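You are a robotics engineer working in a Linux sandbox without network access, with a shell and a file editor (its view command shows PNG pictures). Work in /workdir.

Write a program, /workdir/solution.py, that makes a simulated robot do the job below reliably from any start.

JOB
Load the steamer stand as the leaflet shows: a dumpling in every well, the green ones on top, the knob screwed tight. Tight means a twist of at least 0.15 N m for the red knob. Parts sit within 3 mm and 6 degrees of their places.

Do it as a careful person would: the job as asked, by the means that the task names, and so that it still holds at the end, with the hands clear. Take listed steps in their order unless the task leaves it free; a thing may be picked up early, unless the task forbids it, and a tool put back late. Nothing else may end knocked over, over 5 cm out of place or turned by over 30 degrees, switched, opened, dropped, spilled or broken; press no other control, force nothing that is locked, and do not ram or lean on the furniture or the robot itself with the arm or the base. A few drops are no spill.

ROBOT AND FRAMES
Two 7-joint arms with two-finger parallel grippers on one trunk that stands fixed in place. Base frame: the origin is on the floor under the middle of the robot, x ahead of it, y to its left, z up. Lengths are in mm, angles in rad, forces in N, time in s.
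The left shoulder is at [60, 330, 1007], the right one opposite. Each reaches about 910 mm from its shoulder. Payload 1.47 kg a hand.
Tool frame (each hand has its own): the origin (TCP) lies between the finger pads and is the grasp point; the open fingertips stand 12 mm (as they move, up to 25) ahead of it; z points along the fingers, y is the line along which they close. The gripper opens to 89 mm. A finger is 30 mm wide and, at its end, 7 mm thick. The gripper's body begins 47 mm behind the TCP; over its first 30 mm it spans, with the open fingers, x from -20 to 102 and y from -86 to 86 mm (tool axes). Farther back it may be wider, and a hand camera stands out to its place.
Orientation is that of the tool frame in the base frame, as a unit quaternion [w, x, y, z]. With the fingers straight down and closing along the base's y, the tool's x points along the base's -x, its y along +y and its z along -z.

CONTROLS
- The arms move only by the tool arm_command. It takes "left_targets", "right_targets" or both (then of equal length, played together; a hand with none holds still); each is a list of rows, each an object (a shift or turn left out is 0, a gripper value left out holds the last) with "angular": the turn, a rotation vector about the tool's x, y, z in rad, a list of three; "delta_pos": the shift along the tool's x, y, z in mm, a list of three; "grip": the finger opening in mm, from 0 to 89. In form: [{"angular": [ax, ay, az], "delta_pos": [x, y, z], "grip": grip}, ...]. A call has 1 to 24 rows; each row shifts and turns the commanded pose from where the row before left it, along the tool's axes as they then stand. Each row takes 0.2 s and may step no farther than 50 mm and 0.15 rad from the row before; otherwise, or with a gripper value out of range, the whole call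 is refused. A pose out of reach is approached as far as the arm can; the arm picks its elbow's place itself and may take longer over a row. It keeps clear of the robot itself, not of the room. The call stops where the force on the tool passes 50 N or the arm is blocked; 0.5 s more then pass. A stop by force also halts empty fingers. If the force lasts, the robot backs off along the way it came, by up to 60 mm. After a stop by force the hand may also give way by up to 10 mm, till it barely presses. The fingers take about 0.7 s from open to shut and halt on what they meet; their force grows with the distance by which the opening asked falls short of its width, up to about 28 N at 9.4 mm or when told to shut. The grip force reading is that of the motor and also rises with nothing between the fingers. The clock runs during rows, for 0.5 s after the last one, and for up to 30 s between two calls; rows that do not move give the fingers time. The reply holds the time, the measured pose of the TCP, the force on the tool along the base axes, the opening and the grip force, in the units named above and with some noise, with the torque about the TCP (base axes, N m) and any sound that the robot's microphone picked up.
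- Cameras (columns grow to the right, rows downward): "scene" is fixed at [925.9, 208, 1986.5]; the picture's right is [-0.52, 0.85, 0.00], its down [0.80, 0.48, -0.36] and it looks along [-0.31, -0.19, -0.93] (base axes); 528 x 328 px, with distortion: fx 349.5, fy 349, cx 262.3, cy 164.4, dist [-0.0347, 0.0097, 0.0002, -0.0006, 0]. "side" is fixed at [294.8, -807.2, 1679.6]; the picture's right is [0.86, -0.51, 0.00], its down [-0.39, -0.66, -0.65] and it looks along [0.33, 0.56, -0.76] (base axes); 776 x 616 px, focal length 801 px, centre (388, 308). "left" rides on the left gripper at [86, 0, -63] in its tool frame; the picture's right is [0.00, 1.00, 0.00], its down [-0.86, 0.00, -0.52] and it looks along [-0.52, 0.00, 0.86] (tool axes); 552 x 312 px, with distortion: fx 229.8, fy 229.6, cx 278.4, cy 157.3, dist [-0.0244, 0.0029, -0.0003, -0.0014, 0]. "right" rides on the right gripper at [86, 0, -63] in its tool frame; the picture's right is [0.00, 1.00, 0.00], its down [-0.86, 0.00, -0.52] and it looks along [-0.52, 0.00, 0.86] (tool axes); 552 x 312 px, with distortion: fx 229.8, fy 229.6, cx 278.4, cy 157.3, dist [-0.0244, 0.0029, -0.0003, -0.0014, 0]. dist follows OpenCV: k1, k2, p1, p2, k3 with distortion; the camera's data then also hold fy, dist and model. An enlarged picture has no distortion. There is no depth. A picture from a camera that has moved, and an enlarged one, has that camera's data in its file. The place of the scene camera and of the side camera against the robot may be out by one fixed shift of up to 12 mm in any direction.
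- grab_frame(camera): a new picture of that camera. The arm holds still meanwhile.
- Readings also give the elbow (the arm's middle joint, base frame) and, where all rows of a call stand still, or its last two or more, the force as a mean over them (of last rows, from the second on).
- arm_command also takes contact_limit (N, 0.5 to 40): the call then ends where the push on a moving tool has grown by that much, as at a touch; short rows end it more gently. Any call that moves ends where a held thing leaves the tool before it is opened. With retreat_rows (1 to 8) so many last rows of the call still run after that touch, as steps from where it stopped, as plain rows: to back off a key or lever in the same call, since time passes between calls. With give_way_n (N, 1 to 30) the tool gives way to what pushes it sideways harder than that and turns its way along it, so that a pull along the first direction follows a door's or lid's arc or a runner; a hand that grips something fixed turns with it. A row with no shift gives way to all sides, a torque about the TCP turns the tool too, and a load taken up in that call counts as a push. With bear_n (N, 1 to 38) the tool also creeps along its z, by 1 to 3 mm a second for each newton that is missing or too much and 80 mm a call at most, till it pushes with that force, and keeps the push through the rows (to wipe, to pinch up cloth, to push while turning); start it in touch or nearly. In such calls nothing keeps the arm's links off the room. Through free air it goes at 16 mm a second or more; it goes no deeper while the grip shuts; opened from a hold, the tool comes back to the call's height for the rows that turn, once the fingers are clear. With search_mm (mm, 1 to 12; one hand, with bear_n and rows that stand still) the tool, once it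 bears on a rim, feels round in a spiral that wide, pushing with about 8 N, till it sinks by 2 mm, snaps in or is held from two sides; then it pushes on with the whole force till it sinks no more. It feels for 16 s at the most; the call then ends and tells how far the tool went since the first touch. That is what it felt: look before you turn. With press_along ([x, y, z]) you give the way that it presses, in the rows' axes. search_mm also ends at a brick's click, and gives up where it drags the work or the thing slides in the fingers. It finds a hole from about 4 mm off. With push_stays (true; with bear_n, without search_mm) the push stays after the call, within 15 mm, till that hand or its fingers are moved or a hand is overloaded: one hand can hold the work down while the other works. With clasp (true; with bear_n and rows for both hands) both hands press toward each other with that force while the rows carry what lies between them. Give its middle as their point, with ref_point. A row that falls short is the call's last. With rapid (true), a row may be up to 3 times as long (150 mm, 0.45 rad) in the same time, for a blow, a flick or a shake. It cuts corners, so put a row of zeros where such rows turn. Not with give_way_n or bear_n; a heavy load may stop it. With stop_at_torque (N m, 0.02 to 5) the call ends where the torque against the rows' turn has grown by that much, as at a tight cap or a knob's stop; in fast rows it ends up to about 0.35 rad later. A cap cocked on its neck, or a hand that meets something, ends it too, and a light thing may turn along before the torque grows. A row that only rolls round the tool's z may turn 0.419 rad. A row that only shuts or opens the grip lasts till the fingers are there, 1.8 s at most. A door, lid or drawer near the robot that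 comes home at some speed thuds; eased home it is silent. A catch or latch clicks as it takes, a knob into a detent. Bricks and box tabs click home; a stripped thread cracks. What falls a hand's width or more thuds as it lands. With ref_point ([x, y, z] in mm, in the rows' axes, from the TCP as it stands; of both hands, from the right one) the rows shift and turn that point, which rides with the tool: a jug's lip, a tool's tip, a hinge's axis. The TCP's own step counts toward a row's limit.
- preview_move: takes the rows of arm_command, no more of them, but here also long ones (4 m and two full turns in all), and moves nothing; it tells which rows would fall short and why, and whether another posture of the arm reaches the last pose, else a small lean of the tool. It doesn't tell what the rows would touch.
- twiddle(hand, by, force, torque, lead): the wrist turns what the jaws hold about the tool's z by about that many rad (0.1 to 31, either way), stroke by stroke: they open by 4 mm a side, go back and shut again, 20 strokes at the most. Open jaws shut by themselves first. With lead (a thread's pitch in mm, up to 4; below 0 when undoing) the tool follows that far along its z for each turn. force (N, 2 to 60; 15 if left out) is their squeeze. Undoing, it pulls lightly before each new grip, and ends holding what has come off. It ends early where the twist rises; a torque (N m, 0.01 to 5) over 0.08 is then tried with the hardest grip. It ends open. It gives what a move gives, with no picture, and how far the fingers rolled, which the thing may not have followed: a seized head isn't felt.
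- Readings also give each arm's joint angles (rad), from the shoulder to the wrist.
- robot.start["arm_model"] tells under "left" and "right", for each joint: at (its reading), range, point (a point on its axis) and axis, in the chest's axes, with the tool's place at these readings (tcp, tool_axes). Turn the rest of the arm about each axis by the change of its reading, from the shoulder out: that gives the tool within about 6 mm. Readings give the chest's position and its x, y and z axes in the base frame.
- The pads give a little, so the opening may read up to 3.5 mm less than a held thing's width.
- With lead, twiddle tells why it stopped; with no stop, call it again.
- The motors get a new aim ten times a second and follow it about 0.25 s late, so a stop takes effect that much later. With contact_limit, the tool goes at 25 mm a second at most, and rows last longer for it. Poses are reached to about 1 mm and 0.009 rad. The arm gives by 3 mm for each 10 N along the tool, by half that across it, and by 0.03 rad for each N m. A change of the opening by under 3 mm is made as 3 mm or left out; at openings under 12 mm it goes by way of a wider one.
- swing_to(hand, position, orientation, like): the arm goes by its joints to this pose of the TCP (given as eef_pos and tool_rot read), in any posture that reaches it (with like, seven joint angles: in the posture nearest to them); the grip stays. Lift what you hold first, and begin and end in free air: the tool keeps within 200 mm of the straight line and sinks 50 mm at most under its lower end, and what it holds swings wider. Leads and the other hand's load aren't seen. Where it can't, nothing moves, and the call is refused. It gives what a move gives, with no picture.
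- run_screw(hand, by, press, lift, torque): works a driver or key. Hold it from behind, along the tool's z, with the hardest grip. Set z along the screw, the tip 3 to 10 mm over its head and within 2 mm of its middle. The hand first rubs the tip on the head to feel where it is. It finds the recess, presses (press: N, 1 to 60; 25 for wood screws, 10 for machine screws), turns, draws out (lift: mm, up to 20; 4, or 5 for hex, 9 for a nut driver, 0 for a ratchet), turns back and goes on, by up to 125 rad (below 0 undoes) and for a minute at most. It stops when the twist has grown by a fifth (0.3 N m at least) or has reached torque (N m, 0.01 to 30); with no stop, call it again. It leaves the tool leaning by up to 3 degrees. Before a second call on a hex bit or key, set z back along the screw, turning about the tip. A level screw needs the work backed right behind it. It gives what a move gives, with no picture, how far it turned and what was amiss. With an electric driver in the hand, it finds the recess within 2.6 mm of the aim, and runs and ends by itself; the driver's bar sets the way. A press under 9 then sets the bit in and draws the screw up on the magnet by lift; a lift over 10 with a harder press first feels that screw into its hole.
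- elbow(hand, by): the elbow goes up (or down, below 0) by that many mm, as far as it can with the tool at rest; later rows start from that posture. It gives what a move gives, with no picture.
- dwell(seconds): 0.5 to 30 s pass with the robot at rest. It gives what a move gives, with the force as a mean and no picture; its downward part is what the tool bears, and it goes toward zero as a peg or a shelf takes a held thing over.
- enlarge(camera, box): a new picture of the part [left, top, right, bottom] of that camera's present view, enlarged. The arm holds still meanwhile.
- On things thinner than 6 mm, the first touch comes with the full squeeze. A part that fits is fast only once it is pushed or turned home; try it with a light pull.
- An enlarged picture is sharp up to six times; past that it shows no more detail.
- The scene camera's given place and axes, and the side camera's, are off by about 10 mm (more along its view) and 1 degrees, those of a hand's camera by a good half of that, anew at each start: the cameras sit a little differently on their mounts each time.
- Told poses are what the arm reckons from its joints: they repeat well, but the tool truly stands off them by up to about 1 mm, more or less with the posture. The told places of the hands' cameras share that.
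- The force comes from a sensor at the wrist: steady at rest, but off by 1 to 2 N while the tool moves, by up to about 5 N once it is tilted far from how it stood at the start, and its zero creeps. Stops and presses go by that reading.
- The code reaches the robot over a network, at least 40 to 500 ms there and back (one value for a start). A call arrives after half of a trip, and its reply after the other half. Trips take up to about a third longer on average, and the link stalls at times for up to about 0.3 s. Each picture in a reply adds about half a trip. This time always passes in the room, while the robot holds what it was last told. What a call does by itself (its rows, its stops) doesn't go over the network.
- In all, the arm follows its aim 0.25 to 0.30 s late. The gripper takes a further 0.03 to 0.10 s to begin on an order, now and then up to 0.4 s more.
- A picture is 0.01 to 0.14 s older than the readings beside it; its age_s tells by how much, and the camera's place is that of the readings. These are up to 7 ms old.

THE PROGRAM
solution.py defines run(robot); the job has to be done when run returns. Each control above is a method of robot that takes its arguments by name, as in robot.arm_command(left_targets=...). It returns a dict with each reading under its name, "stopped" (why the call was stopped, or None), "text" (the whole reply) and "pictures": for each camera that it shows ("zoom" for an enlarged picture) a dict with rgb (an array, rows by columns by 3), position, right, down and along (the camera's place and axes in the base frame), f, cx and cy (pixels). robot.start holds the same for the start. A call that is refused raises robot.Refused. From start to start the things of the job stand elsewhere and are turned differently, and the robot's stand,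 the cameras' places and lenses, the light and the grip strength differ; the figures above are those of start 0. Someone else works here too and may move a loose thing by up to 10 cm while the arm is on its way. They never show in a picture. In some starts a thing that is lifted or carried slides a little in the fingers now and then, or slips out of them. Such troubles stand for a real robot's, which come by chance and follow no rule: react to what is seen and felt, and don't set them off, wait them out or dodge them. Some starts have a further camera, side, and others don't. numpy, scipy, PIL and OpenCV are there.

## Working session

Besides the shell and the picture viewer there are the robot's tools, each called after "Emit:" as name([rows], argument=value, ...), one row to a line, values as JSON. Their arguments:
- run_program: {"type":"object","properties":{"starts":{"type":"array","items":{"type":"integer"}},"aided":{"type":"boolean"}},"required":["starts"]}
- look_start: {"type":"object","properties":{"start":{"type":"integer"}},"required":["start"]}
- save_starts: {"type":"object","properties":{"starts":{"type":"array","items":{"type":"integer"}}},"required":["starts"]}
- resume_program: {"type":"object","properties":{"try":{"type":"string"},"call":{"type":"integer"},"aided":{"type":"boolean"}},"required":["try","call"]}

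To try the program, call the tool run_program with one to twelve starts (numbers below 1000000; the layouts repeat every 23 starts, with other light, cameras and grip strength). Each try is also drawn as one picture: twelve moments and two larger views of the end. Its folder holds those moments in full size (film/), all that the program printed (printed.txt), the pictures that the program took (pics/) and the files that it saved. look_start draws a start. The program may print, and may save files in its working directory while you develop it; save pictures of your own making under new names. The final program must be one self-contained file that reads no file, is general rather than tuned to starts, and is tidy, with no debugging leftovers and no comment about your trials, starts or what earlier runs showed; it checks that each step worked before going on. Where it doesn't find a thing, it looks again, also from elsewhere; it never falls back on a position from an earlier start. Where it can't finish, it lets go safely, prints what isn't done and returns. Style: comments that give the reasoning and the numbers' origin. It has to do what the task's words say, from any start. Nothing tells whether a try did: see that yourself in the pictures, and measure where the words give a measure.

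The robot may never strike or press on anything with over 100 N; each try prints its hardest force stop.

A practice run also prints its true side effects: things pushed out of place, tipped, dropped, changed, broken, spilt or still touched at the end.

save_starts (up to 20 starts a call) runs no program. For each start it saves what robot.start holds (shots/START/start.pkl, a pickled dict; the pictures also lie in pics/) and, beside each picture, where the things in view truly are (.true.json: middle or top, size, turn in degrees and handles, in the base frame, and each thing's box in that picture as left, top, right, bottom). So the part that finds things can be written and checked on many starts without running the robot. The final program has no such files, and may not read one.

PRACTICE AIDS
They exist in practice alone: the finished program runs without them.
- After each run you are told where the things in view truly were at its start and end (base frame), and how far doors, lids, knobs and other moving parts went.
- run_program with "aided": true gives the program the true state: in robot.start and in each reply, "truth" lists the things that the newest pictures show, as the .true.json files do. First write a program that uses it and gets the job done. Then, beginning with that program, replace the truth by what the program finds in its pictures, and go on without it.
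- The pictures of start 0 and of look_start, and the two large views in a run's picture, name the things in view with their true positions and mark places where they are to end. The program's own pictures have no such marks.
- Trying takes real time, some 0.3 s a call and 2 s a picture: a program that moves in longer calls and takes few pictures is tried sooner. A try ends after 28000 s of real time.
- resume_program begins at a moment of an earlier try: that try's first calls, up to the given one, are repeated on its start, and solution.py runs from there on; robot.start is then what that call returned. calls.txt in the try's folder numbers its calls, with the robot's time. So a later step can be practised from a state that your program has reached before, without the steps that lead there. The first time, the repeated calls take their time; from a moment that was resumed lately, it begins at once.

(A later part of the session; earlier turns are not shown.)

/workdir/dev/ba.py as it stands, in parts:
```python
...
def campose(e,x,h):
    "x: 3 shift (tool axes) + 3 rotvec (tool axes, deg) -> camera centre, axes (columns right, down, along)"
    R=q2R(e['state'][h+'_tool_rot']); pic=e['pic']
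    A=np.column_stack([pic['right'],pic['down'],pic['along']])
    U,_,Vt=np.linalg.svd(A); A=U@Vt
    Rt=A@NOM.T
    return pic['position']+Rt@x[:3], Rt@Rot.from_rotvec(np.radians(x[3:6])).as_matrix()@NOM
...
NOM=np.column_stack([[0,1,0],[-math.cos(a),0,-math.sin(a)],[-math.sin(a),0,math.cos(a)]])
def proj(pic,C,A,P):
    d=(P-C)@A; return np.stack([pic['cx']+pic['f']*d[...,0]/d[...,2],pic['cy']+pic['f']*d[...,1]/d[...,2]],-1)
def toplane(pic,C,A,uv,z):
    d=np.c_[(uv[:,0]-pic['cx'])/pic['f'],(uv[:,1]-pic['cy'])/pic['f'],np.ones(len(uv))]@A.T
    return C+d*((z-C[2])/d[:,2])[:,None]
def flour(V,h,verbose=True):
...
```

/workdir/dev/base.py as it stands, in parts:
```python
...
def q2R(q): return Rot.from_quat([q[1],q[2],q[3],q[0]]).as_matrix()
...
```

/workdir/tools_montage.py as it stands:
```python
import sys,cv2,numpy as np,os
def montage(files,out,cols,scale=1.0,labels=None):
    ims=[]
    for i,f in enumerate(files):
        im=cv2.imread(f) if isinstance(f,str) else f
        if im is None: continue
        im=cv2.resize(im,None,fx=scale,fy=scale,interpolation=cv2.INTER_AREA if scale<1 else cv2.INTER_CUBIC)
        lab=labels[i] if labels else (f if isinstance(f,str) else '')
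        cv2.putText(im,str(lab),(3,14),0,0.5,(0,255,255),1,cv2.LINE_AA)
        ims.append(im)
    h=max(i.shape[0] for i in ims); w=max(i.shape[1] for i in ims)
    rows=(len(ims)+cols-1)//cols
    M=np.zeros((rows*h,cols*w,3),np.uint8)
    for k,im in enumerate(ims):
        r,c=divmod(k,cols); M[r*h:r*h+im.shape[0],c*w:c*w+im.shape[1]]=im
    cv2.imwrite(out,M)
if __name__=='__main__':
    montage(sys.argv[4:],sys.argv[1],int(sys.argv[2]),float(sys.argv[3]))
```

View /workdir/tmp/m1.png

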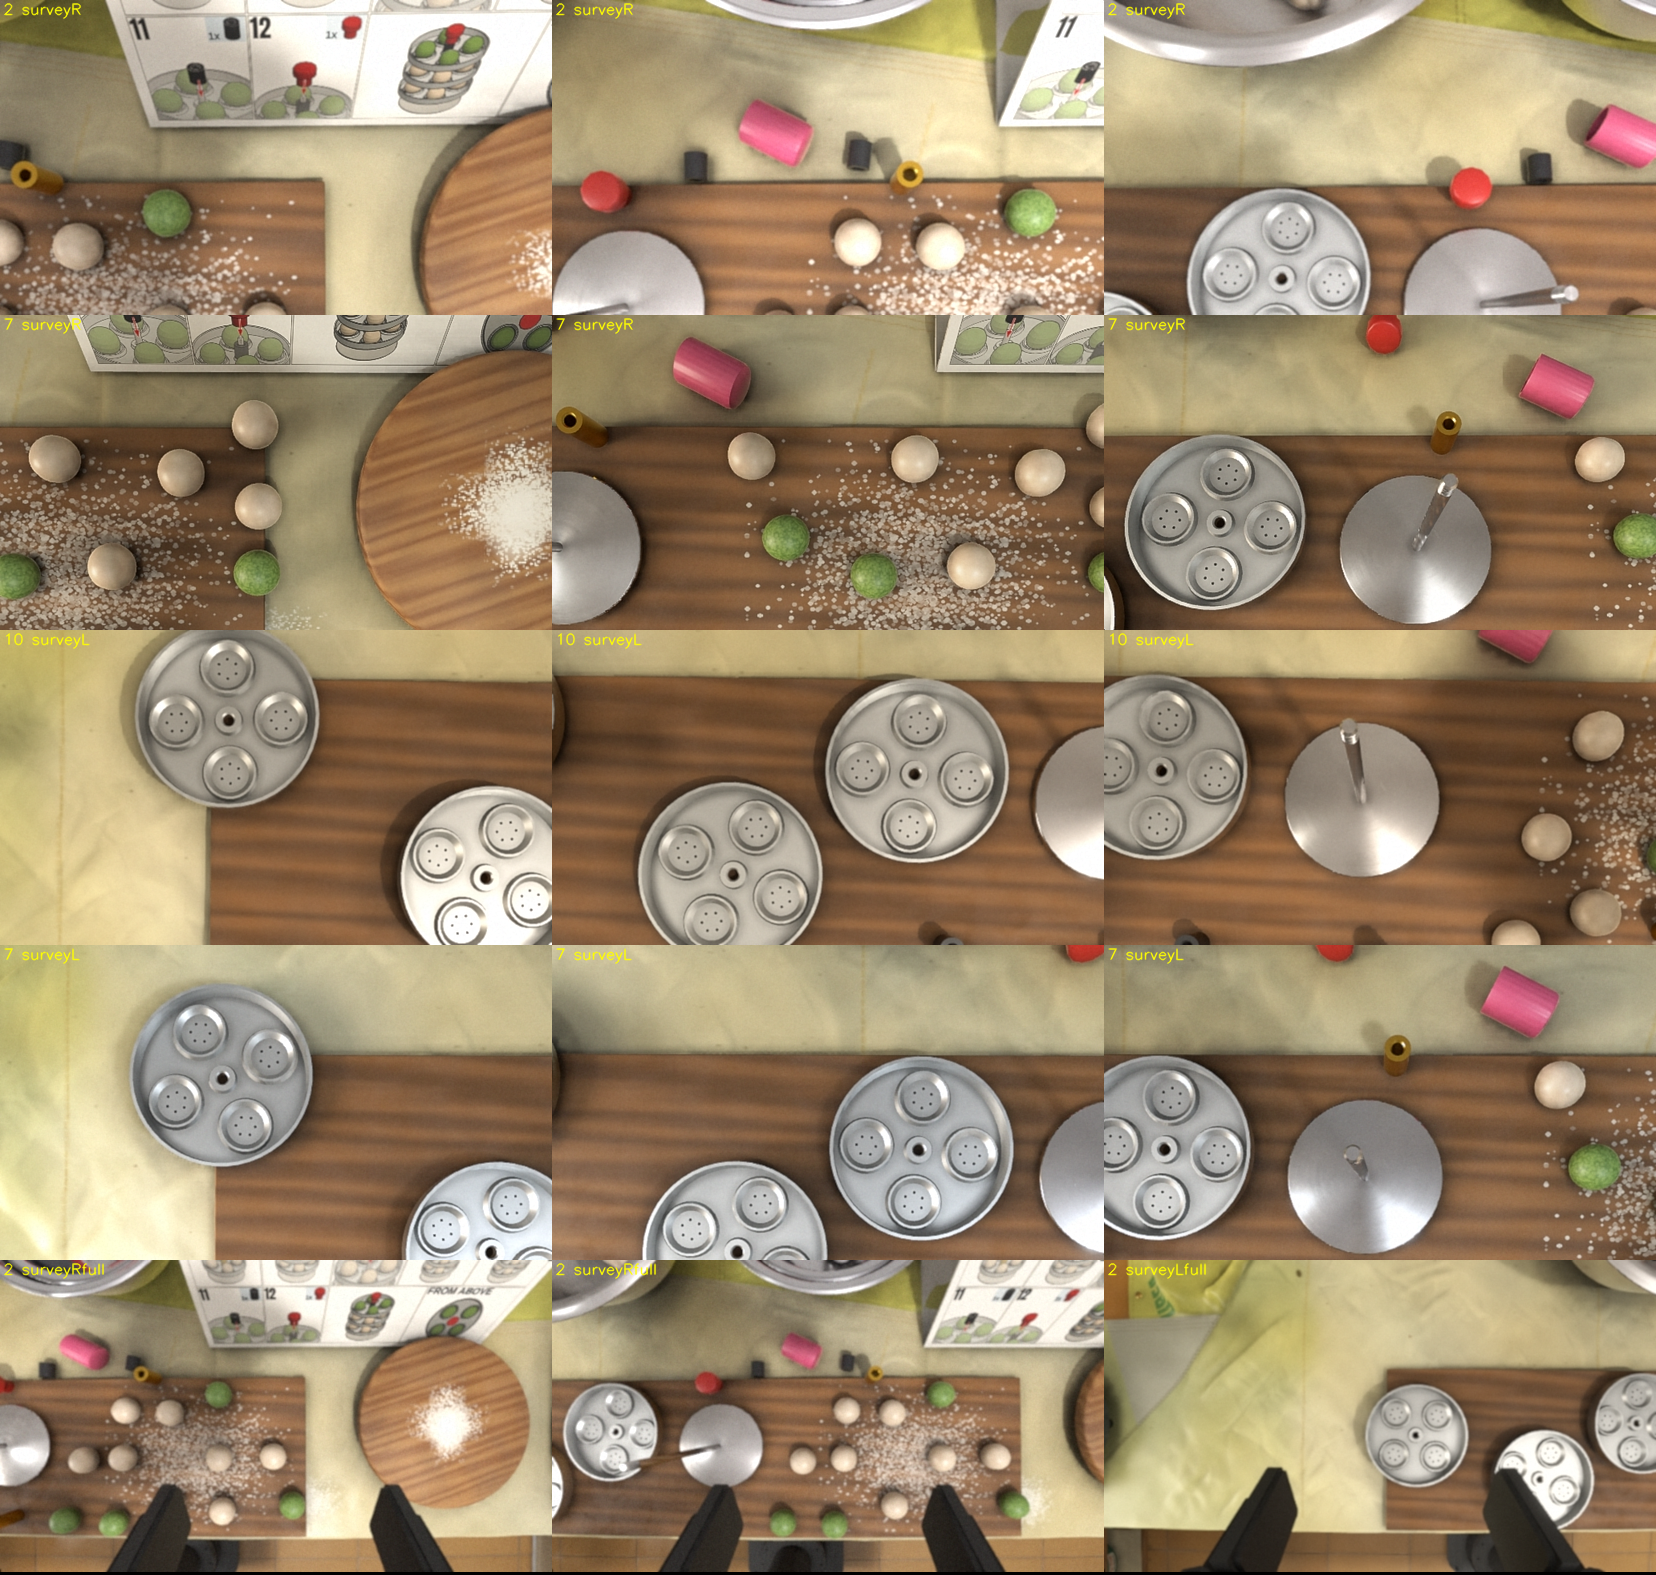

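View /workdir/tmp/m2.png

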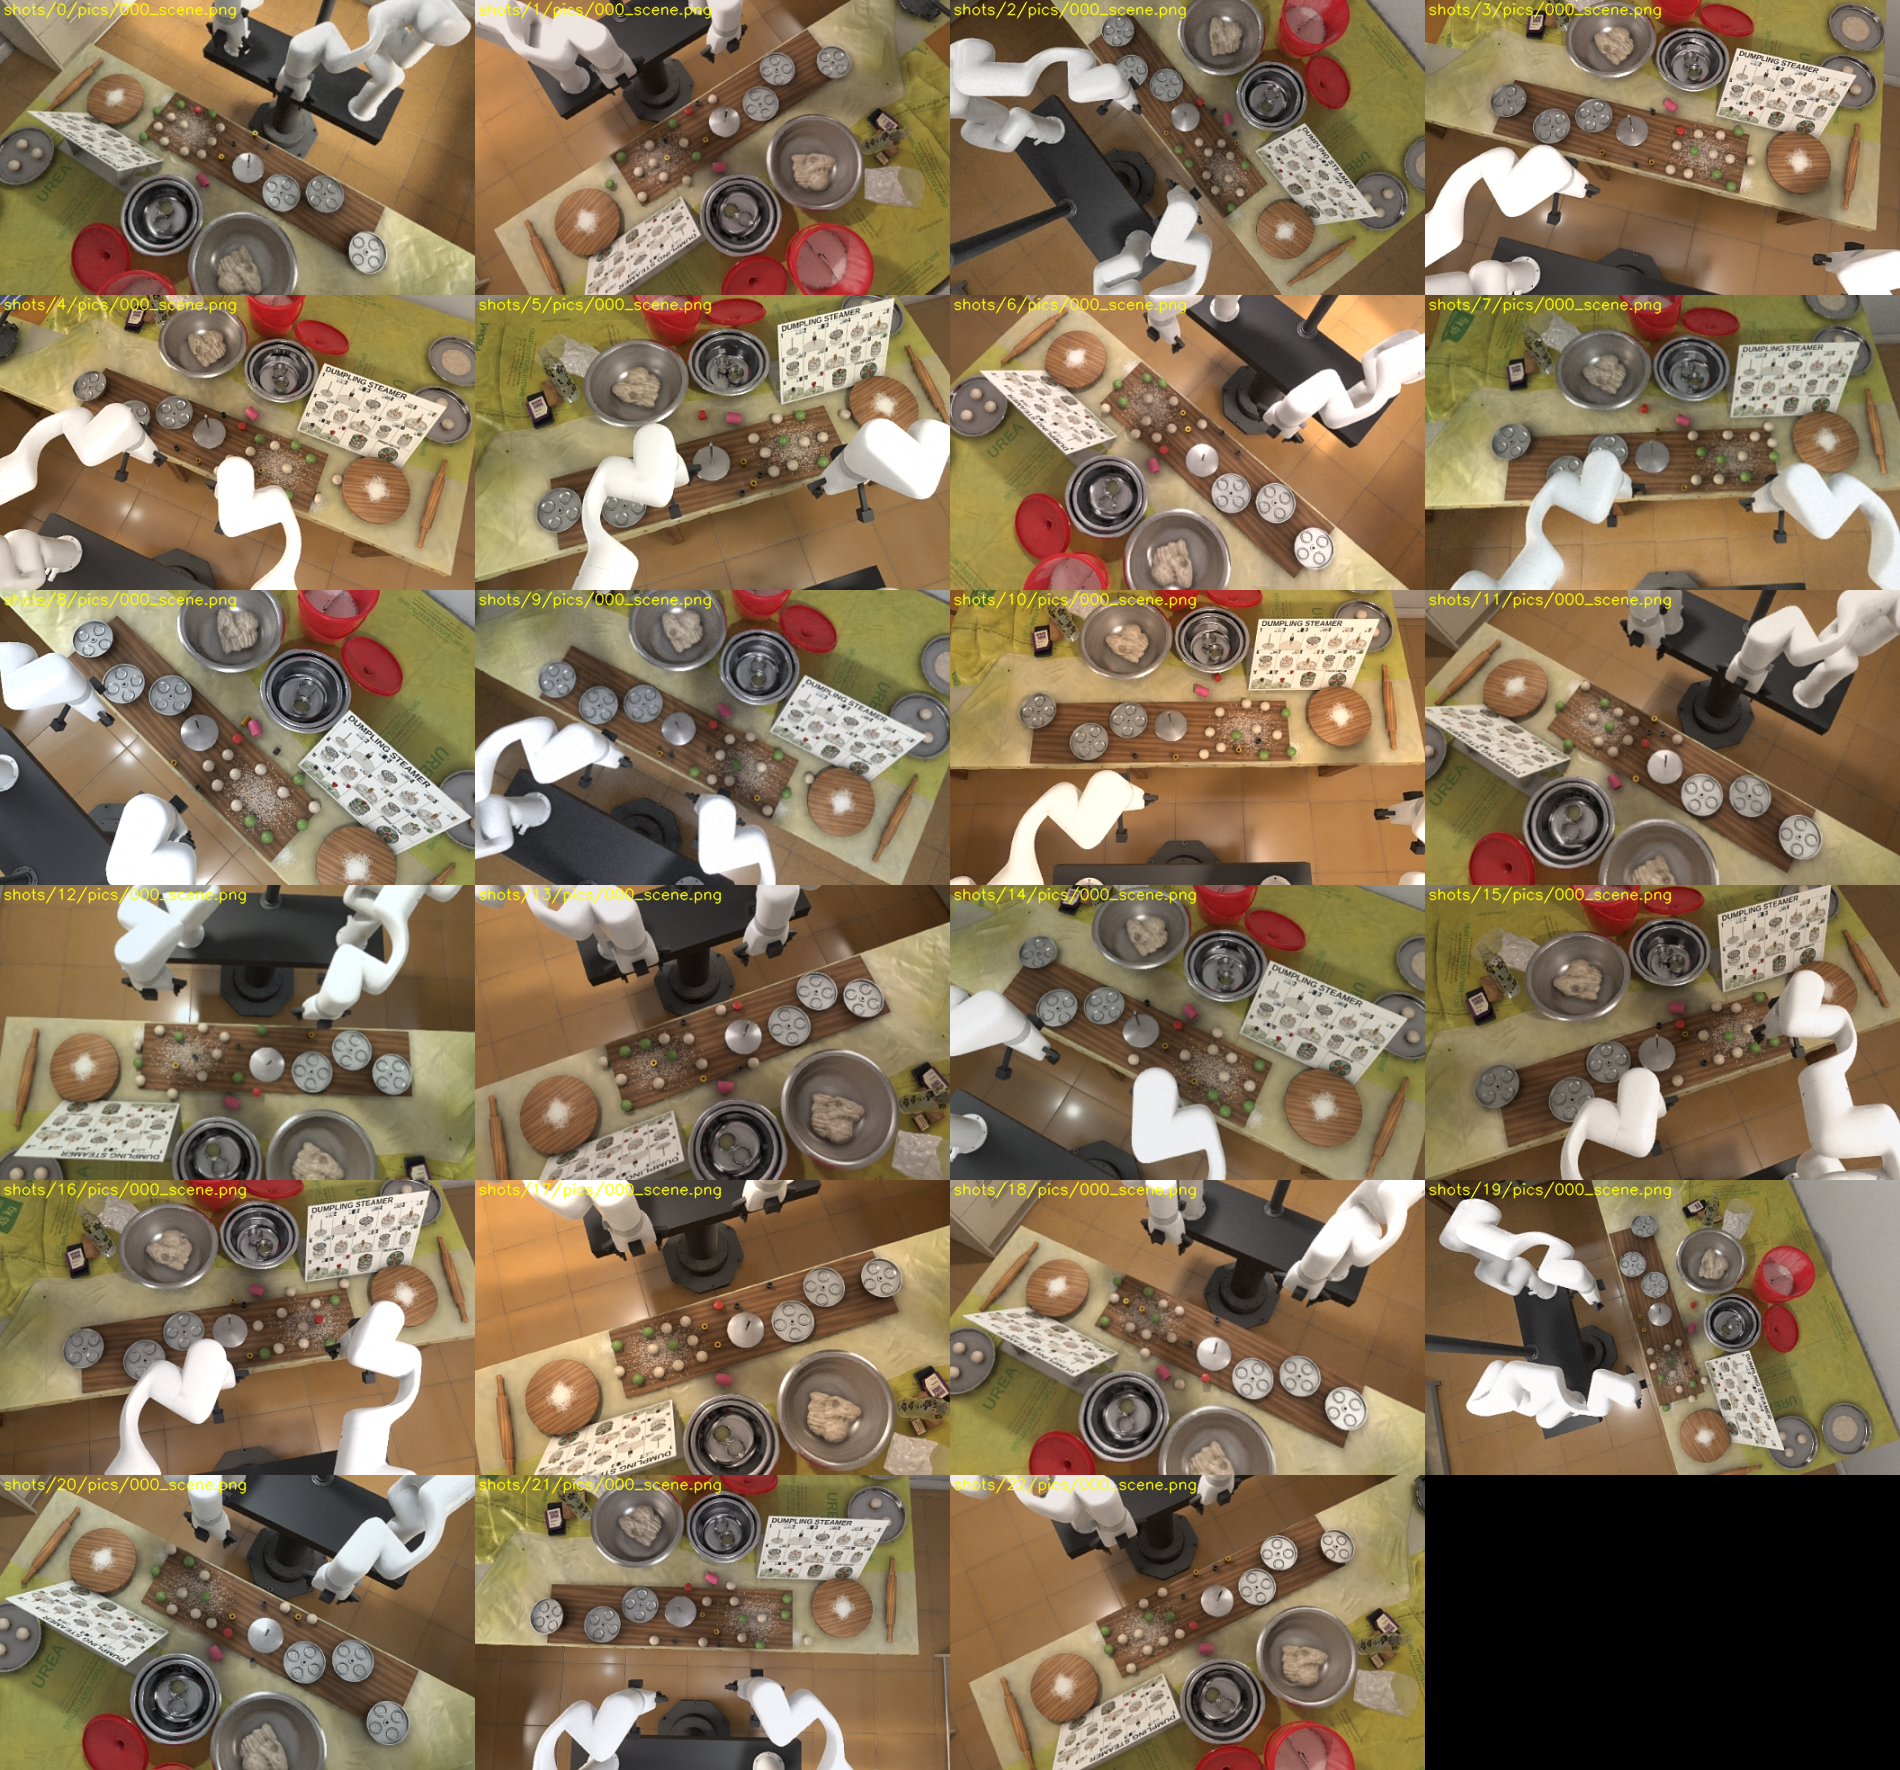

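```bash
cd /workdir && python3 - <<'E'
import pickle,sys,numpy as np,cv2
sys.path.insert(0,'.')
from tools_montage import montage
ims=[];lab=[]
for s,idx in ((0,(25,26,27)),(7,(25,26,27))):
    L=pickle.load(open(f'runs/013_start{s}/log.pkl','rb'))
    for i in idx:
        im=L[i]['pic']['rgb'][...,::-1].astype(np.float32)/255
        ims.append((np.clip(im*2.2,0,1)**.8*255).astype(np.uint8)); lab.append(f"{s} {L[i]['tag']} {L[i]['state']['left_finger_gap']}")
        print(L[i]['pic']['f'],L[i]['pic']['cx'],L[i]['pic']['cy'])
montage([ims[i] for i in (0,3,1,4,2,5)],'tmp/m1.png',2,1.7,[lab[i] for i in (0,3,1,4,2,5)])
E
```

```text
529.9 589.9 -52.6
526.1 -36.7 -52.2
714.4 276.5 -39.6
529.9 589.9 -52.6
526.1 -36.7 -52.2
714.4 276.5 -39.6
```

View /workdir/tmp/m1.png

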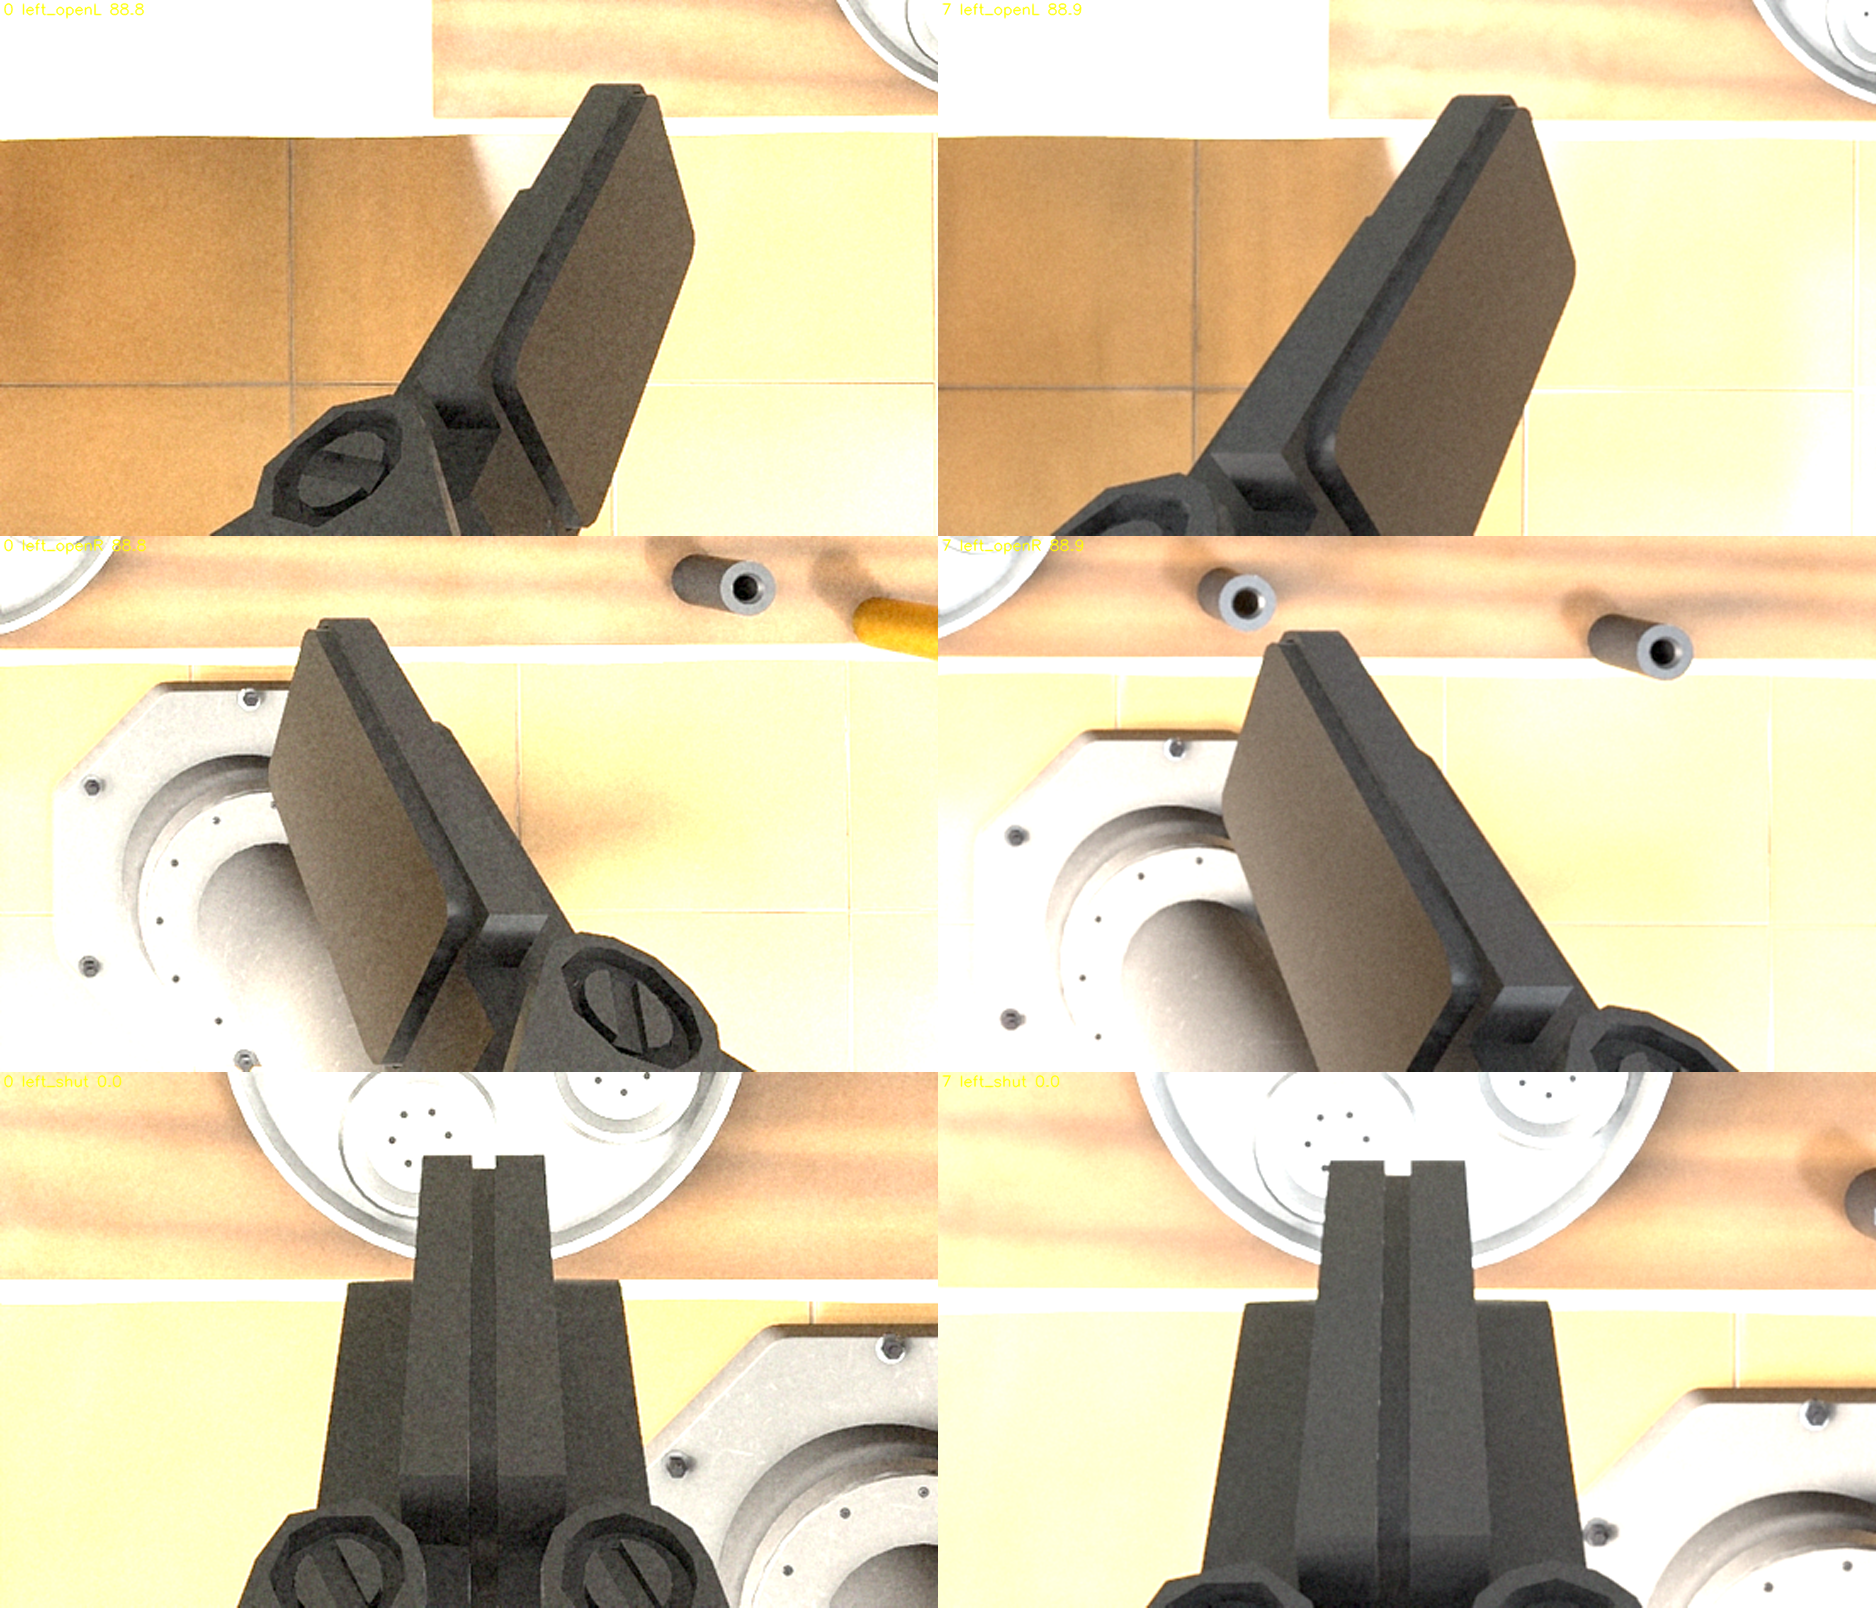

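```bash
cd /workdir && python3 - <<'E'
import pickle,numpy as np
for s in range(0,23,2):
    S=pickle.load(open(f'shots/{s}/start.pkl','rb'))
    print(s,[(c,p['rgb'].shape[:2],p['f'],p['cx'],p['cy']) for c,p in S['pictures'].items()],S['chest position'])
print(S['pictures']['left'].keys()); print(S.keys())
for s in (0,2,7,10):
    L=pickle.load(open(f'runs/013_start{s}/log.pkl','rb'))
    print(s,[(L[i]['pic']['f'],L[i]['pic']['cx'],L[i]['pic']['cy']) for i in (0,7,10,12,29)])
E
```

```text
0 [('scene', (328, 528), 349.5, 262.3, 164.4), ('right', (312, 552), 229.8, 278.4, 157.3), ('left', (312, 552), 229.8, 278.4, 157.3), ('side', (616, 776), 801.3, 388.0, 308.0)] [0.0, -0.0, 1007.0]
2 [('scene', (328, 528), 317.3, 262.3, 164.4), ('right', (312, 552), 229.8, 278.4, 157.3), ('left', (312, 552), 229.8, 278.4, 157.3), ('side', (616, 776), 730.1, 388.0, 308.0)] [-0.0, -0.1, 1007.0]
4 [('scene', (328, 528), 368.3, 262.3, 164.4), ('right', (312, 552), 229.8, 278.4, 157.3), ('left', (312, 552), 229.8, 278.4, 157.3), ('side', (616, 776), 846.2, 388.0, 308.0)] [-0.1, -0.1, 1006.9]
6 [('scene', (328, 528), 368.2, 262.3, 164.4), ('right', (312, 552), 229.8, 278.4, 157.3), ('left', (312, 552), 229.8, 278.4, 157.3), ('side', (616, 776), 846.2, 388.0, 308.0)] [-0.1, -0.1, 1007.1]
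8 [('scene', (328, 528), 423.2, 262.3, 164.4), ('right', (312, 552), 229.8, 278.4, 157.3), ('left', (312, 552), 229.8, 278.4, 157.3), ('side', (616, 776), 750.8, 388.0, 308.0)] [0.0, 0.0, 1007.1]
10 [('scene', (328, 528), 370.3, 262.3, 164.4), ('right', (312, 552), 229.8, 278.4, 157.3), ('left', (312, 552), 229.8, 278.4, 157.3), ('side', (616, 776), 728.7, 388.0, 308.0)] [0.1, 0.1, 1006.9]
12 [('scene', (328, 528), 378.1, 262.3, 164.4), ('right', (312, 552), 229.8, 278.4, 157.3), ('left', (312, 552), 229.8, 278.4, 157.3), ('side', (616, 776), 770.3, 388.0, 308.0)] [0.1, -0.1, 1006.9]
14 [('scene', (328, 528), 402.5, 262.3, 164.4), ('right', (312, 552), 229.8, 278.4, 157.3), ('left', (312, 552), 229.8, 278.4, 157.3), ('side', (616, 776), 798.9, 388.0, 308.0)] [-0.0, -0.0, 1007.0]
16 [('scene', (328, 528), 406.7, 262.3, 164.4), ('right', (312, 552), 229.8, 278.4, 157.3), ('left', (312, 552), 229.8, 278.4, 157.3), ('side', (616, 776), 664.9, 388.0, 308.0)] [-0.0, -0.1, 1007.0]
18 [('scene', (328, 528), 373.8, 262.3, 164.4), ('right', (312, 552), 229.8, 278.4, 157.3), ('left', (312, 552), 229.8, 278.4, 157.3), ('side', (616, 776), 846.2, 388.0, 308.0)] [-0.1, -0.1, 1007.1]
20 [('scene', (328, 528), 390.9, 262.3, 164.4), ('right', (312, 552), 229.8, 278.4, 157.3), ('left', (312, 552), 229.8, 278.4, 157.3), ('side', (616, 776), 846.2, 388.0, 308.0)] [-0.0, -0.2, 1007.1]
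22 [('scene', (328, 528), 363.0, 262.3, 164.4), ('right', (312, 552), 229.8, 278.4, 157.3), ('left', (312, 552), 229.8, 278.4, 157.3), ('side', (616, 776), 801.3, 388.0, 308.0)] [0.1, 0.0, 1007.2]
dict_keys(['position', 'right', 'down', 'along', 'f', 'cx', 'cy', 'fy', 'dist', 'model', 'age_s', 'rgb'])
dict_keys(['stopped', 'text', 'clock', 'left_eef_pos', 'left_tool_rot', 'left_wrist_force', 'left_ft_torque', 'left_finger_gap', 'left_grasp_force', 'left_joint angles', 'left_elbow', 'right_eef_pos', 'right_tool_rot', 'right_wrist_force', 'right_ft_torque', 'right_finger_gap', 'right_grasp_force', 'right_joint angles', 'right_elbow', 'chest position', 'chest axes', 'pictures', 'arm_model'])
0 [(629.1, 276.5, 157.9), (328.9, 275.3, 79.9), (714.4, 276.5, -39.6), (229.8, 278.4, 157.3), (229.8, 278.4, 157.3)]
2 [(629.1, 276.5, 157.9), (328.9, 275.3, 79.9), (714.4, 276.5, -39.6), (229.8, 278.4, 157.3), (229.8, 278.4, 157.3)]
7 [(629.1, 276.5, 157.9), (328.9, 275.3, 79.9), (714.4, 276.5, -39.6), (229.8, 278.4, 157.3), (229.8, 278.4, 157.3)]
10 [(629.1, 276.5, 157.9), (328.9, 275.3, 79.9), (714.4, 276.5, -39.6), (229.8, 278.4, 157.3), (229.8, 278.4, 157.3)]
```

```bash
cd /workdir && cat > dev/c1.py <<'E'
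from ba import *
from scipy.spatial import cKDTree
def dots(pic,ppm):
    g=cv2.cvtColor(pic['rgb'],cv2.COLOR_RGB2GRAY).astype(np.float32); g=cv2.GaussianBlur(g,(0,0),.6)
    k=int(ppm*4)|1; bg=cv2.morphologyEx(g,cv2.MORPH_CLOSE,cv2.getStructuringElement(cv2.MORPH_ELLIPSE,(k,k)))
    dk=1-g/(bg+1); n,lab,st,cen=cv2.connectedComponentsWithStats((dk>.25).astype(np.uint8)); out=[]
    for i in range(1,n):
        if .5*ppm**2<st[i,4]<8*ppm**2 and max(st[i,2:4])<4*ppm:
            ys,xs=np.nonzero(lab==i); w=dk[ys,xs]-.2; out.append([xs@w/w.sum(),ys@w/w.sum()])
    return np.array(out)+.5
def model(p):
    cx,cy,z,yaw,Rw,rd=p; a=np.radians(yaw+90*np.arange(4))[:,None]; b=a+np.radians(60*np.arange(6))
    return np.stack([cx+Rw*np.cos(a)+rd*np.cos(b),cy+Rw*np.sin(a)+rd*np.sin(b),z+0*b],-1).reshape(-1,3)
import json
out={}
for s in (0,2,7,10):
    L=pickle.load(open(f'runs/013_start{s}/log.pkl','rb'))
    if s!=10:
        V=[e for e in L if e['tag']=='cal']
        for e in V: e['pic']['cx']-=.5; e['pic']['cy']-=.5
        x=flour(V,'right',False); print(s,'right',x); out[s,'right']=x[:6]
    V=[e for e in L if e['tag']=='plate']
    T=[t for t in json.load(open(f'shots/{s}/pics/000_scene.true.json'))['things'] if t['name']=='steamer plate'][1]
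    p=np.r_[np.zeros(6),T['centre'][:2],772.7,T['yaw']+45,43,8]; pairs=[]
    for e in V:
        C,A=campose(e,p,'left'); d=dots(e['pic'],e['pic']['f']/np.linalg.norm(C-T['centre']))
        W=toplane(e['pic'],C,A,d,772); best=None; M=cKDTree(model(p[6:]))
        for dx in np.arange(-16,16,1.):
            for dy in np.arange(-16,16,1.):
                ds,ix=M.query(W-[dx,dy,0]); sc=np.maximum(0,3-ds).sum()
                if best is None or sc>best[0]: best=(sc,ds,ix)
        ok=best[1]<3; pairs.append((d[ok],best[2][ok]))
    def res(p):
        return np.concatenate([(proj(e['pic'],*campose(e,p,'left'),model(p[6:])[ix])-d).ravel()*235/e['pic']['f'] for e,(d,ix) in zip(V,pairs)])
    r=least_squares(res,p,loss='soft_l1',f_scale=.3); print(s,'left',r.x,np.sqrt(np.mean(r.fun**2)),[len(d) for d,_ in pairs],T['centre'],T['yaw']); out[s,'left']=r.x[:6]
pickle.dump(out,open('tmp/motioncal.pkl','wb'))
E
python3 dev/c1.py
```

```text
0 right [ -4.73  -2.36  -0.09   0.63   0.34   0.45 769.98]
0 left [  4.31   0.91  -9.46   0.65   0.11   0.6  516.07 352.13 772.64 -24.96  43.03   8.01] 0.16188045374514579 [24, 24, 24, 24, 24, 24, 24] [516.0, 352.0, 777.0] -70.0
2 right [  5.     0.57   3.22   0.54   0.67   0.36 769.05]
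2 left [ -3.78  -2.59   3.22   0.48  -0.02   0.12 516.55 301.84 773.34 -25.11  43.04   8.01] 0.0947164463446072 [24, 24, 24, 24, 24, 24, 24] [516.0, 302.0, 777.0] -70.0
7 right [  3.17  -2.34  -0.69  -0.39  -0.24   0.02 768.99]
7 left [ -3.8    1.23  -0.04  -0.01   0.43  -0.15 566.03 351.9  773.11 -25.08  43.04   8.01] 0.1300667103847743 [24, 24, 24, 24, 24, 24, 24] [566.0, 352.0, 777.0] -70.0
10 left [  1.19   3.24   0.37  -0.06  -0.29  -0.63 616.06 352.22 773.25 -24.99  43.18   8.04] 0.14204657286039435 [24, 24, 24, 24, 24, 24, 24] [616.0, 352.0, 777.0] -70.0
```

```bash
cd /workdir && python3 - <<'E'
import sys; sys.path.insert(0,'dev')
from base import *
np.set_printoptions(precision=4)
o=[];a=[]
for s in range(23):
    S=pickle.load(open(f'shots/{s}/start.pkl','rb'))
    for h in('left','right'):
        p=S['pictures'][h]; R=q2R(S[h+'_tool_rot'])
        o.append(R.T@(np.array(p['position'])-S[h+'_eef_pos'])); a.append(R.T@p['along'])
print(np.mean(o,0),np.std(o,0),np.mean(a,0),np.std(a,0)); print({k:v for k,v in p.items() if k!='rgb'}, S['right_tool_rot'])
print(S['arm_model'])
for s in range(23):
    S=pickle.load(open(f'shots/{s}/start.pkl','rb')); print(s,S['left_eef_pos'],S['left_joint angles'],S['right_eef_pos'],S['right_joint angles'])
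E
```

```text
[ 86.1741  -0.2632 -63.1785] [0.5253 0.2826 0.7577] [-0.5171 -0.0001  0.8559] [0.0008 0.0009 0.0005]
{'position': array([ 307.8, -243.6, 1163.4]), 'right': array([-0.0001,  1.    , -0.0011]), 'down': array([0.8563, 0.0006, 0.5166]), 'along': array([ 0.5166, -0.0009, -0.8563]), 'f': 229.8, 'cx': 278.4, 'cy': 157.3, 'fy': 229.6, 'dist': array([-0.0244,  0.0029, -0.0003, -0.0014,  0.    ]), 'model': 'radial', 'age_s': 0.118} [0.0, 0.0, 1.0, -0.001]
{'left': {'at': [0.69674, -0.21398, -0.02025, 1.98671, -0.00436, 1.36851, -2.46371], 'range': [[-3.05433, 3.05433], [-2.02458, 2.05949], [-3.05433, 3.05433], [-0.05236, 3.15905], [-3.05433, 3.05433], [-1.65806, 3.10669], [-3.05433, 3.05433]], 'point': [[60.0, 330.0, 0.0], [60.0, 330.0, 0.0], [12.3, 369.9, 286.3], [52.3, 337.8, 297.5], [326.0, 117.9, 304.7], [326.0, 117.9, 304.7], [385.2, 70.2, 207.7]], 'axis': [[0.0, 0.0, -1.0], [0.6417, 0.7669, 0.0], [0.1628, -0.1362, -0.9772], [0.6265, 0.7794, -0.0043], [-0.7631, 0.6144, 0.2006], [0.6272, 0.7789, 0.0001], [-0.0003, 0.0001, 1.0]], 'slides': [False, False, False, False, False, False, False], 'tcp': [385.2, 70.2, 57.9], 'tool_axes': [[-1.0, 0.0001, -0.0002], [0.0001, 1.0, -0.0001], [0.0003, -0.0001, -1.0]]}, 'right': {'at': [1.33675, -0.68312, -0.7271, 2.06071, -0.43459, 1.62316, -2.43264], 'range': [[-3.05433, 3.05433], [-2.02458, 2.05949], [-3.05433, 3.05433], [-0.05236, 3.15905], [-3.05433, 3.05433], [-1.65806, 3.10669], [-3.05433, 3.05433]], 'point': [[60.0, -330.0, 0.0], [60.0, -330.0, 0.0], [17.1, -509.9, 227.3], [58.1, -488.4, 252.0], [336.2, -292.7, 339.8], [336.2, -292.7, 339.8], [393.9, -243.4, 242.7]], 'axis': [[0.0, 0.0, 1.0], [-0.9727, 0.2319, 0.0], [-0.1463, -0.614, 0.7756], [-0.6072, 0.6748, 0.4195], [0.758, 0.6503, 0.0512], [-0.6511, 0.759, -0.001],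 [-0.0003, -0.0015, -1.0]], 'slides': [False, False, False, False, False, False, False], 'tcp': [393.8, -243.6, 92.9], 'tool_axes': [[-1.0, -0.0001, 0.0003], [-0.0001, 1.0, -0.0015], [-0.0003, -0.0015, -1.0]]}}
0 [385.3, 72.2, 1064.6] [0.616, -0.218, 0.049, 1.991, 0.01, 1.368, -2.482] [344.8, -186.6, 1116.1] [1.105, -0.595, -0.431, 2.089, -0.237, 1.602, -2.407]
1 [430.9, 168.6, 1056.6] [0.691, -0.262, -0.246, 2.047, -0.065, 1.351, -2.672] [358.8, -157.1, 1085.6] [1.019, -0.49, -0.374, 2.128, -0.173, 1.477, -2.438]
2 [442.1, 137.0, 1026.6] [1.323, -0.244, -0.771, 2.049, -0.178, 1.274, -2.524] [384.3, -256.6, 1109.1] [1.321, -0.728, -0.702, 2.058, -0.447, 1.672, -2.433]
3 [363.6, 144.1, 1116.0] [1.061, -0.44, -0.384, 2.0, -0.159, 1.552, -2.429] [343.1, -613.8, 1034.4] [-0.942, -0.267, 0.138, 2.121, 0.038, 1.285, 2.321]
4 [446.2, 121.4, 1040.2] [0.73, -0.138, -0.218, 1.977, -0.033, 1.302, -2.62] [425.2, -181.7, 1073.4] [1.445, -0.478, -0.834, 2.016, -0.351, 1.466, -2.433]
5 [495.4, 88.1, 1060.8] [0.22, 0.068, 0.3, 1.696, -0.021, 1.382, -2.618] [362.1, -288.0, 1119.7] [1.314, -0.86, -0.663, 2.079, -0.496, 1.773, -2.41]
6 [435.6, 156.1, 1034.2] [0.696, -0.225, -0.237, 2.079, -0.056, 1.283, -2.662] [437.2, -307.1, 1018.1] [-1.134, -0.665, 0.934, 2.204, 0.527, 1.398, 2.726]
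7 [439.5, 144.7, 1019.7] [0.7, -0.192, -0.225, 2.089, -0.045, 1.239, -2.649] [378.7, -266.0, 1060.6] [1.26, -0.789, -0.717, 2.229, -0.487, 1.564, -2.429]
8 [446.0, 123.8, 1025.0] [0.906, -0.15, -0.387, 2.023, -0.059, 1.257, -2.602] [389.3, -250.0, 1119.5] [1.384, -0.716, -0.726, 2.005, -0.457, 1.7, -2.409]
9 [383.4, 78.0, 1065.7] [0.819, -0.237, -0.138, 2.004, -0.033, 1.374, -2.457] [386.7, -254.6, 1081.5] [1.304, -0.74, -0.723, 2.143, -0.461, 1.595, -2.426]
10 [366.0, 139.7, 1091.7] [1.068, -0.438, -0.396, 2.068, -0.166, 1.482, -2.421] [321.5, -633.0, 1010.9] [-0.36, -0.286, -0.447, 2.178, -0.129, 1.227, 2.396]
11 [382.0, 89.5, 1078.5] [0.864, -0.267, -0.19, 1.993, -0.051, 1.41, -2.452] [410.2, -213.8, 1090.2] [1.379, -0.579, -0.77, 2.033, -0.391, 1.55, -2.436]
12 [450.3, 107.4, 1022.0] [0.476, -0.098, 0.04, 1.991, 0.005, 1.248, -2.628] [402.7, -350.5, 1092.5] [-1.148, -0.702, 0.735, 2.087, 0.447, 1.609, 2.615]
13 [459.7, 52.2, 1115.5] [0.501, 0.045, 0.112, 1.562, -0.007, 1.534, -2.529] [383.2, -259.5, 1093.0] [1.302, -0.75, -0.707, 2.117, -0.459, 1.634, -2.429]
14 [375.9, 110.0, 1067.3] [0.906, -0.332, -0.248, 2.077, -0.082, 1.388, -2.457] [381.4, -262.1, 1089.0] [1.295, -0.763, -0.705, 2.135, -0.466, 1.628, -2.429]
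15 [387.0, 56.9, 1062.2] [0.576, -0.182, 0.108, 1.962, 0.021, 1.36, -2.463] [496.8, -363.3, 1015.2] [-1.421, -0.41, 1.166, 2.03, 0.389, 1.302, 2.745]
16 [387.2, 57.6, 1097.1] [0.639, -0.176, 0.049, 1.857, 0.01, 1.457, -2.457] [425.3, -322.6, 1046.9] [-1.126, -0.675, 0.848, 2.162, 0.492, 1.48, 2.695]
17 [381.6, 88.2, 1106.5] [0.857, -0.255, -0.18, 1.902, -0.045, 1.491, -2.456] [386.9, -252.6, 1101.6] [1.321, -0.719, -0.709, 2.077, -0.447, 1.644, -2.429]
18 [417.4, 200.2, 1048.6] [0.668, -0.351, -0.271, 2.145, -0.096, 1.337, -2.707] [443.3, -219.3, 1070.8] [1.695, -0.709, -1.004, 1.984, -0.581, 1.587, -2.33]
19 [381.9, 85.7, 1057.8] [0.737, -0.257, -0.075, 2.046, -0.019, 1.351, -2.477] [429.2, -317.9, 1015.5] [-1.143, -0.691, 0.913, 2.232, 0.536, 1.403, 2.683]
20 [425.4, 182.9, 1038.2] [0.682, -0.3, -0.262, 2.133, -0.079, 1.3, -2.688] [423.0, -189.4, 1023.5] [1.412, -0.504, -0.859, 2.169, -0.384, 1.333, -2.428]
21 [373.6, 117.4, 1079.0] [1.061, -0.368, -0.379, 2.058, -0.134, 1.429, -2.417] [410.2, -214.2, 1059.7] [1.375, -0.599, -0.796, 2.124, -0.417, 1.473, -2.423]
22 [385.3, 70.0, 1065.0] [0.696, -0.215, -0.021, 1.986, -0.005, 1.368, -2.464] [393.8, -243.6, 1099.8] [1.337, -0.682, -0.728, 2.061, -0.435, 1.623, -2.433]
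```

```bash
cd /workdir && python3 - <<'E'
import sys; sys.path.insert(0,'dev')
from ba import *
np.set_printoptions(precision=2)
for s in range(6):
    S=pickle.load(open(f'shots/{s}/start.pkl','rb'))
    for h in('left','right'):
        p=S['pictures'][h]; R=np.column_stack([p['right'],p['down'],p['along']])@NOM.T
        print(s,h,R.T@(np.array(p['position'])-S[h+'_eef_pos']))
L=pickle.load(open(f'runs/013_start2/log.pkl','rb'))
for e in L:
    h='right' if e['tag'] in('cal','surveyR','surveyRfull') or 'right' in e['tag'] else 'left'
    p=e['pic']; R=np.column_stack([p['right'],p['down'],p['along']])@NOM.T
    print(e['tag'],R.T@(np.array(p['position'])-e['state'][h+'_eef_pos']),np.degrees(Rot.from_matrix(q2R(e['state'][h+'_tool_rot']).T@R).as_rotvec()))
E
```

```text
0 left [ 86.52  -0.51 -63.27]
0 right [ 86.09   0.04 -63.03]
1 left [ 86.27  -0.71 -63.2 ]
1 right [ 85.91   0.38 -63.19]
2 left [ 86.25  -0.5  -63.28]
2 right [ 86.12  -0.14 -63.56]
3 left [ 86.45  -0.68 -63.67]
3 right [ 86.42   0.07 -63.5 ]
4 left [ 86.18  -0.65 -63.09]
4 right [ 87.3   -0.4  -62.59]
5 left [ 86.26  -0.44 -63.01]
5 right [ 86.08   0.18 -63.33]
cal [ 86.13  -0.37 -63.56] [ 0.07 -0.09  0.05]
cal [ 85.9   -0.07 -63.6 ] [ 0.09 -0.11  0.14]
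cal [ 86.26  -0.07 -63.16] [0.01 0.04 0.1 ]
cal [ 85.88  -0.31 -63.48] [-0.01 -0.12  0.13]
cal [ 85.83   0.16 -63.27] [-0.09 -0.01  0.02]
cal [ 86.16   0.02 -63.19] [-0.13  0.09 -0.09]
cal [ 86.18   0.05 -63.41] [-0.05  0.09  0.03]
right_open [ 86.12   0.04 -63.33] [-0.04  0.09  0.03]
right_openL [ 86.06   0.13 -63.25] [-0.04  0.09  0.04]
right_openR [ 86.06   0.13 -63.25] [-0.04  0.09  0.04]
right_shut [ 86.23   0.04 -63.5 ] [-0.05  0.09  0.03]
surveyR [ 85.81   0.06 -63.4 ] [-0.07  0.09  0.04]
surveyRfull [ 85.96   0.06 -63.42] [-0.07  0.1   0.03]
surveyR [ 85.88  -0.02 -63.18] [0.03 0.06 0.1 ]
surveyRfull [ 85.96   0.06 -63.13] [0.04 0.05 0.11]
surveyR [ 86.25   0.22 -63.18] [-0.    0.03  0.04]
surveyRfull [ 86.3    0.29 -63.27] [0.01 0.02 0.05]
plate [ 86.33  -0.37 -63.19] [-0.   -0.06  0.11]
plate [ 86.22  -0.55 -63.42] [-0.01 -0.08  0.  ]
plate [ 86.29  -0.64 -63.24] [0.08 0.03 0.07]
plate [ 86.32  -0.35 -63.15] [-0.03  0.09  0.04]
plate [ 86.33  -0.43 -63.4 ] [-0.07  0.1  -0.01]
plate [ 86.39  -0.17 -63.03] [-0.08  0.01  0.15]
plate [ 86.36  -0.53 -62.91] [-0.03  0.03  0.06]
left_open [ 86.25  -0.53 -62.75] [-0.04  0.02  0.07]
left_openL [ 86.24  -0.53 -62.76] [-0.04  0.01  0.07]
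left_openR [ 86.19  -0.51 -62.68] [-0.04  0.01  0.06]
left_shut [ 86.35  -0.62 -62.93] [-0.03  0.01  0.06]
surveyL [ 86.39  -0.43 -63.28] [-0.04 -0.01  0.07]
surveyLfull [ 86.25  -0.24 -63.24] [-0.04 -0.01  0.07]
surveyL [ 86.59  -0.45 -63.13] [-0.04  0.02  0.08]
surveyLfull [ 86.64  -0.53 -63.22] [-0.05  0.02  0.08]
surveyL [ 86.26  -0.32 -62.99] [-0.06  0.01  0.07]
surveyLfull [ 86.17  -0.31 -63.05] [-0.06  0.01  0.08]
```

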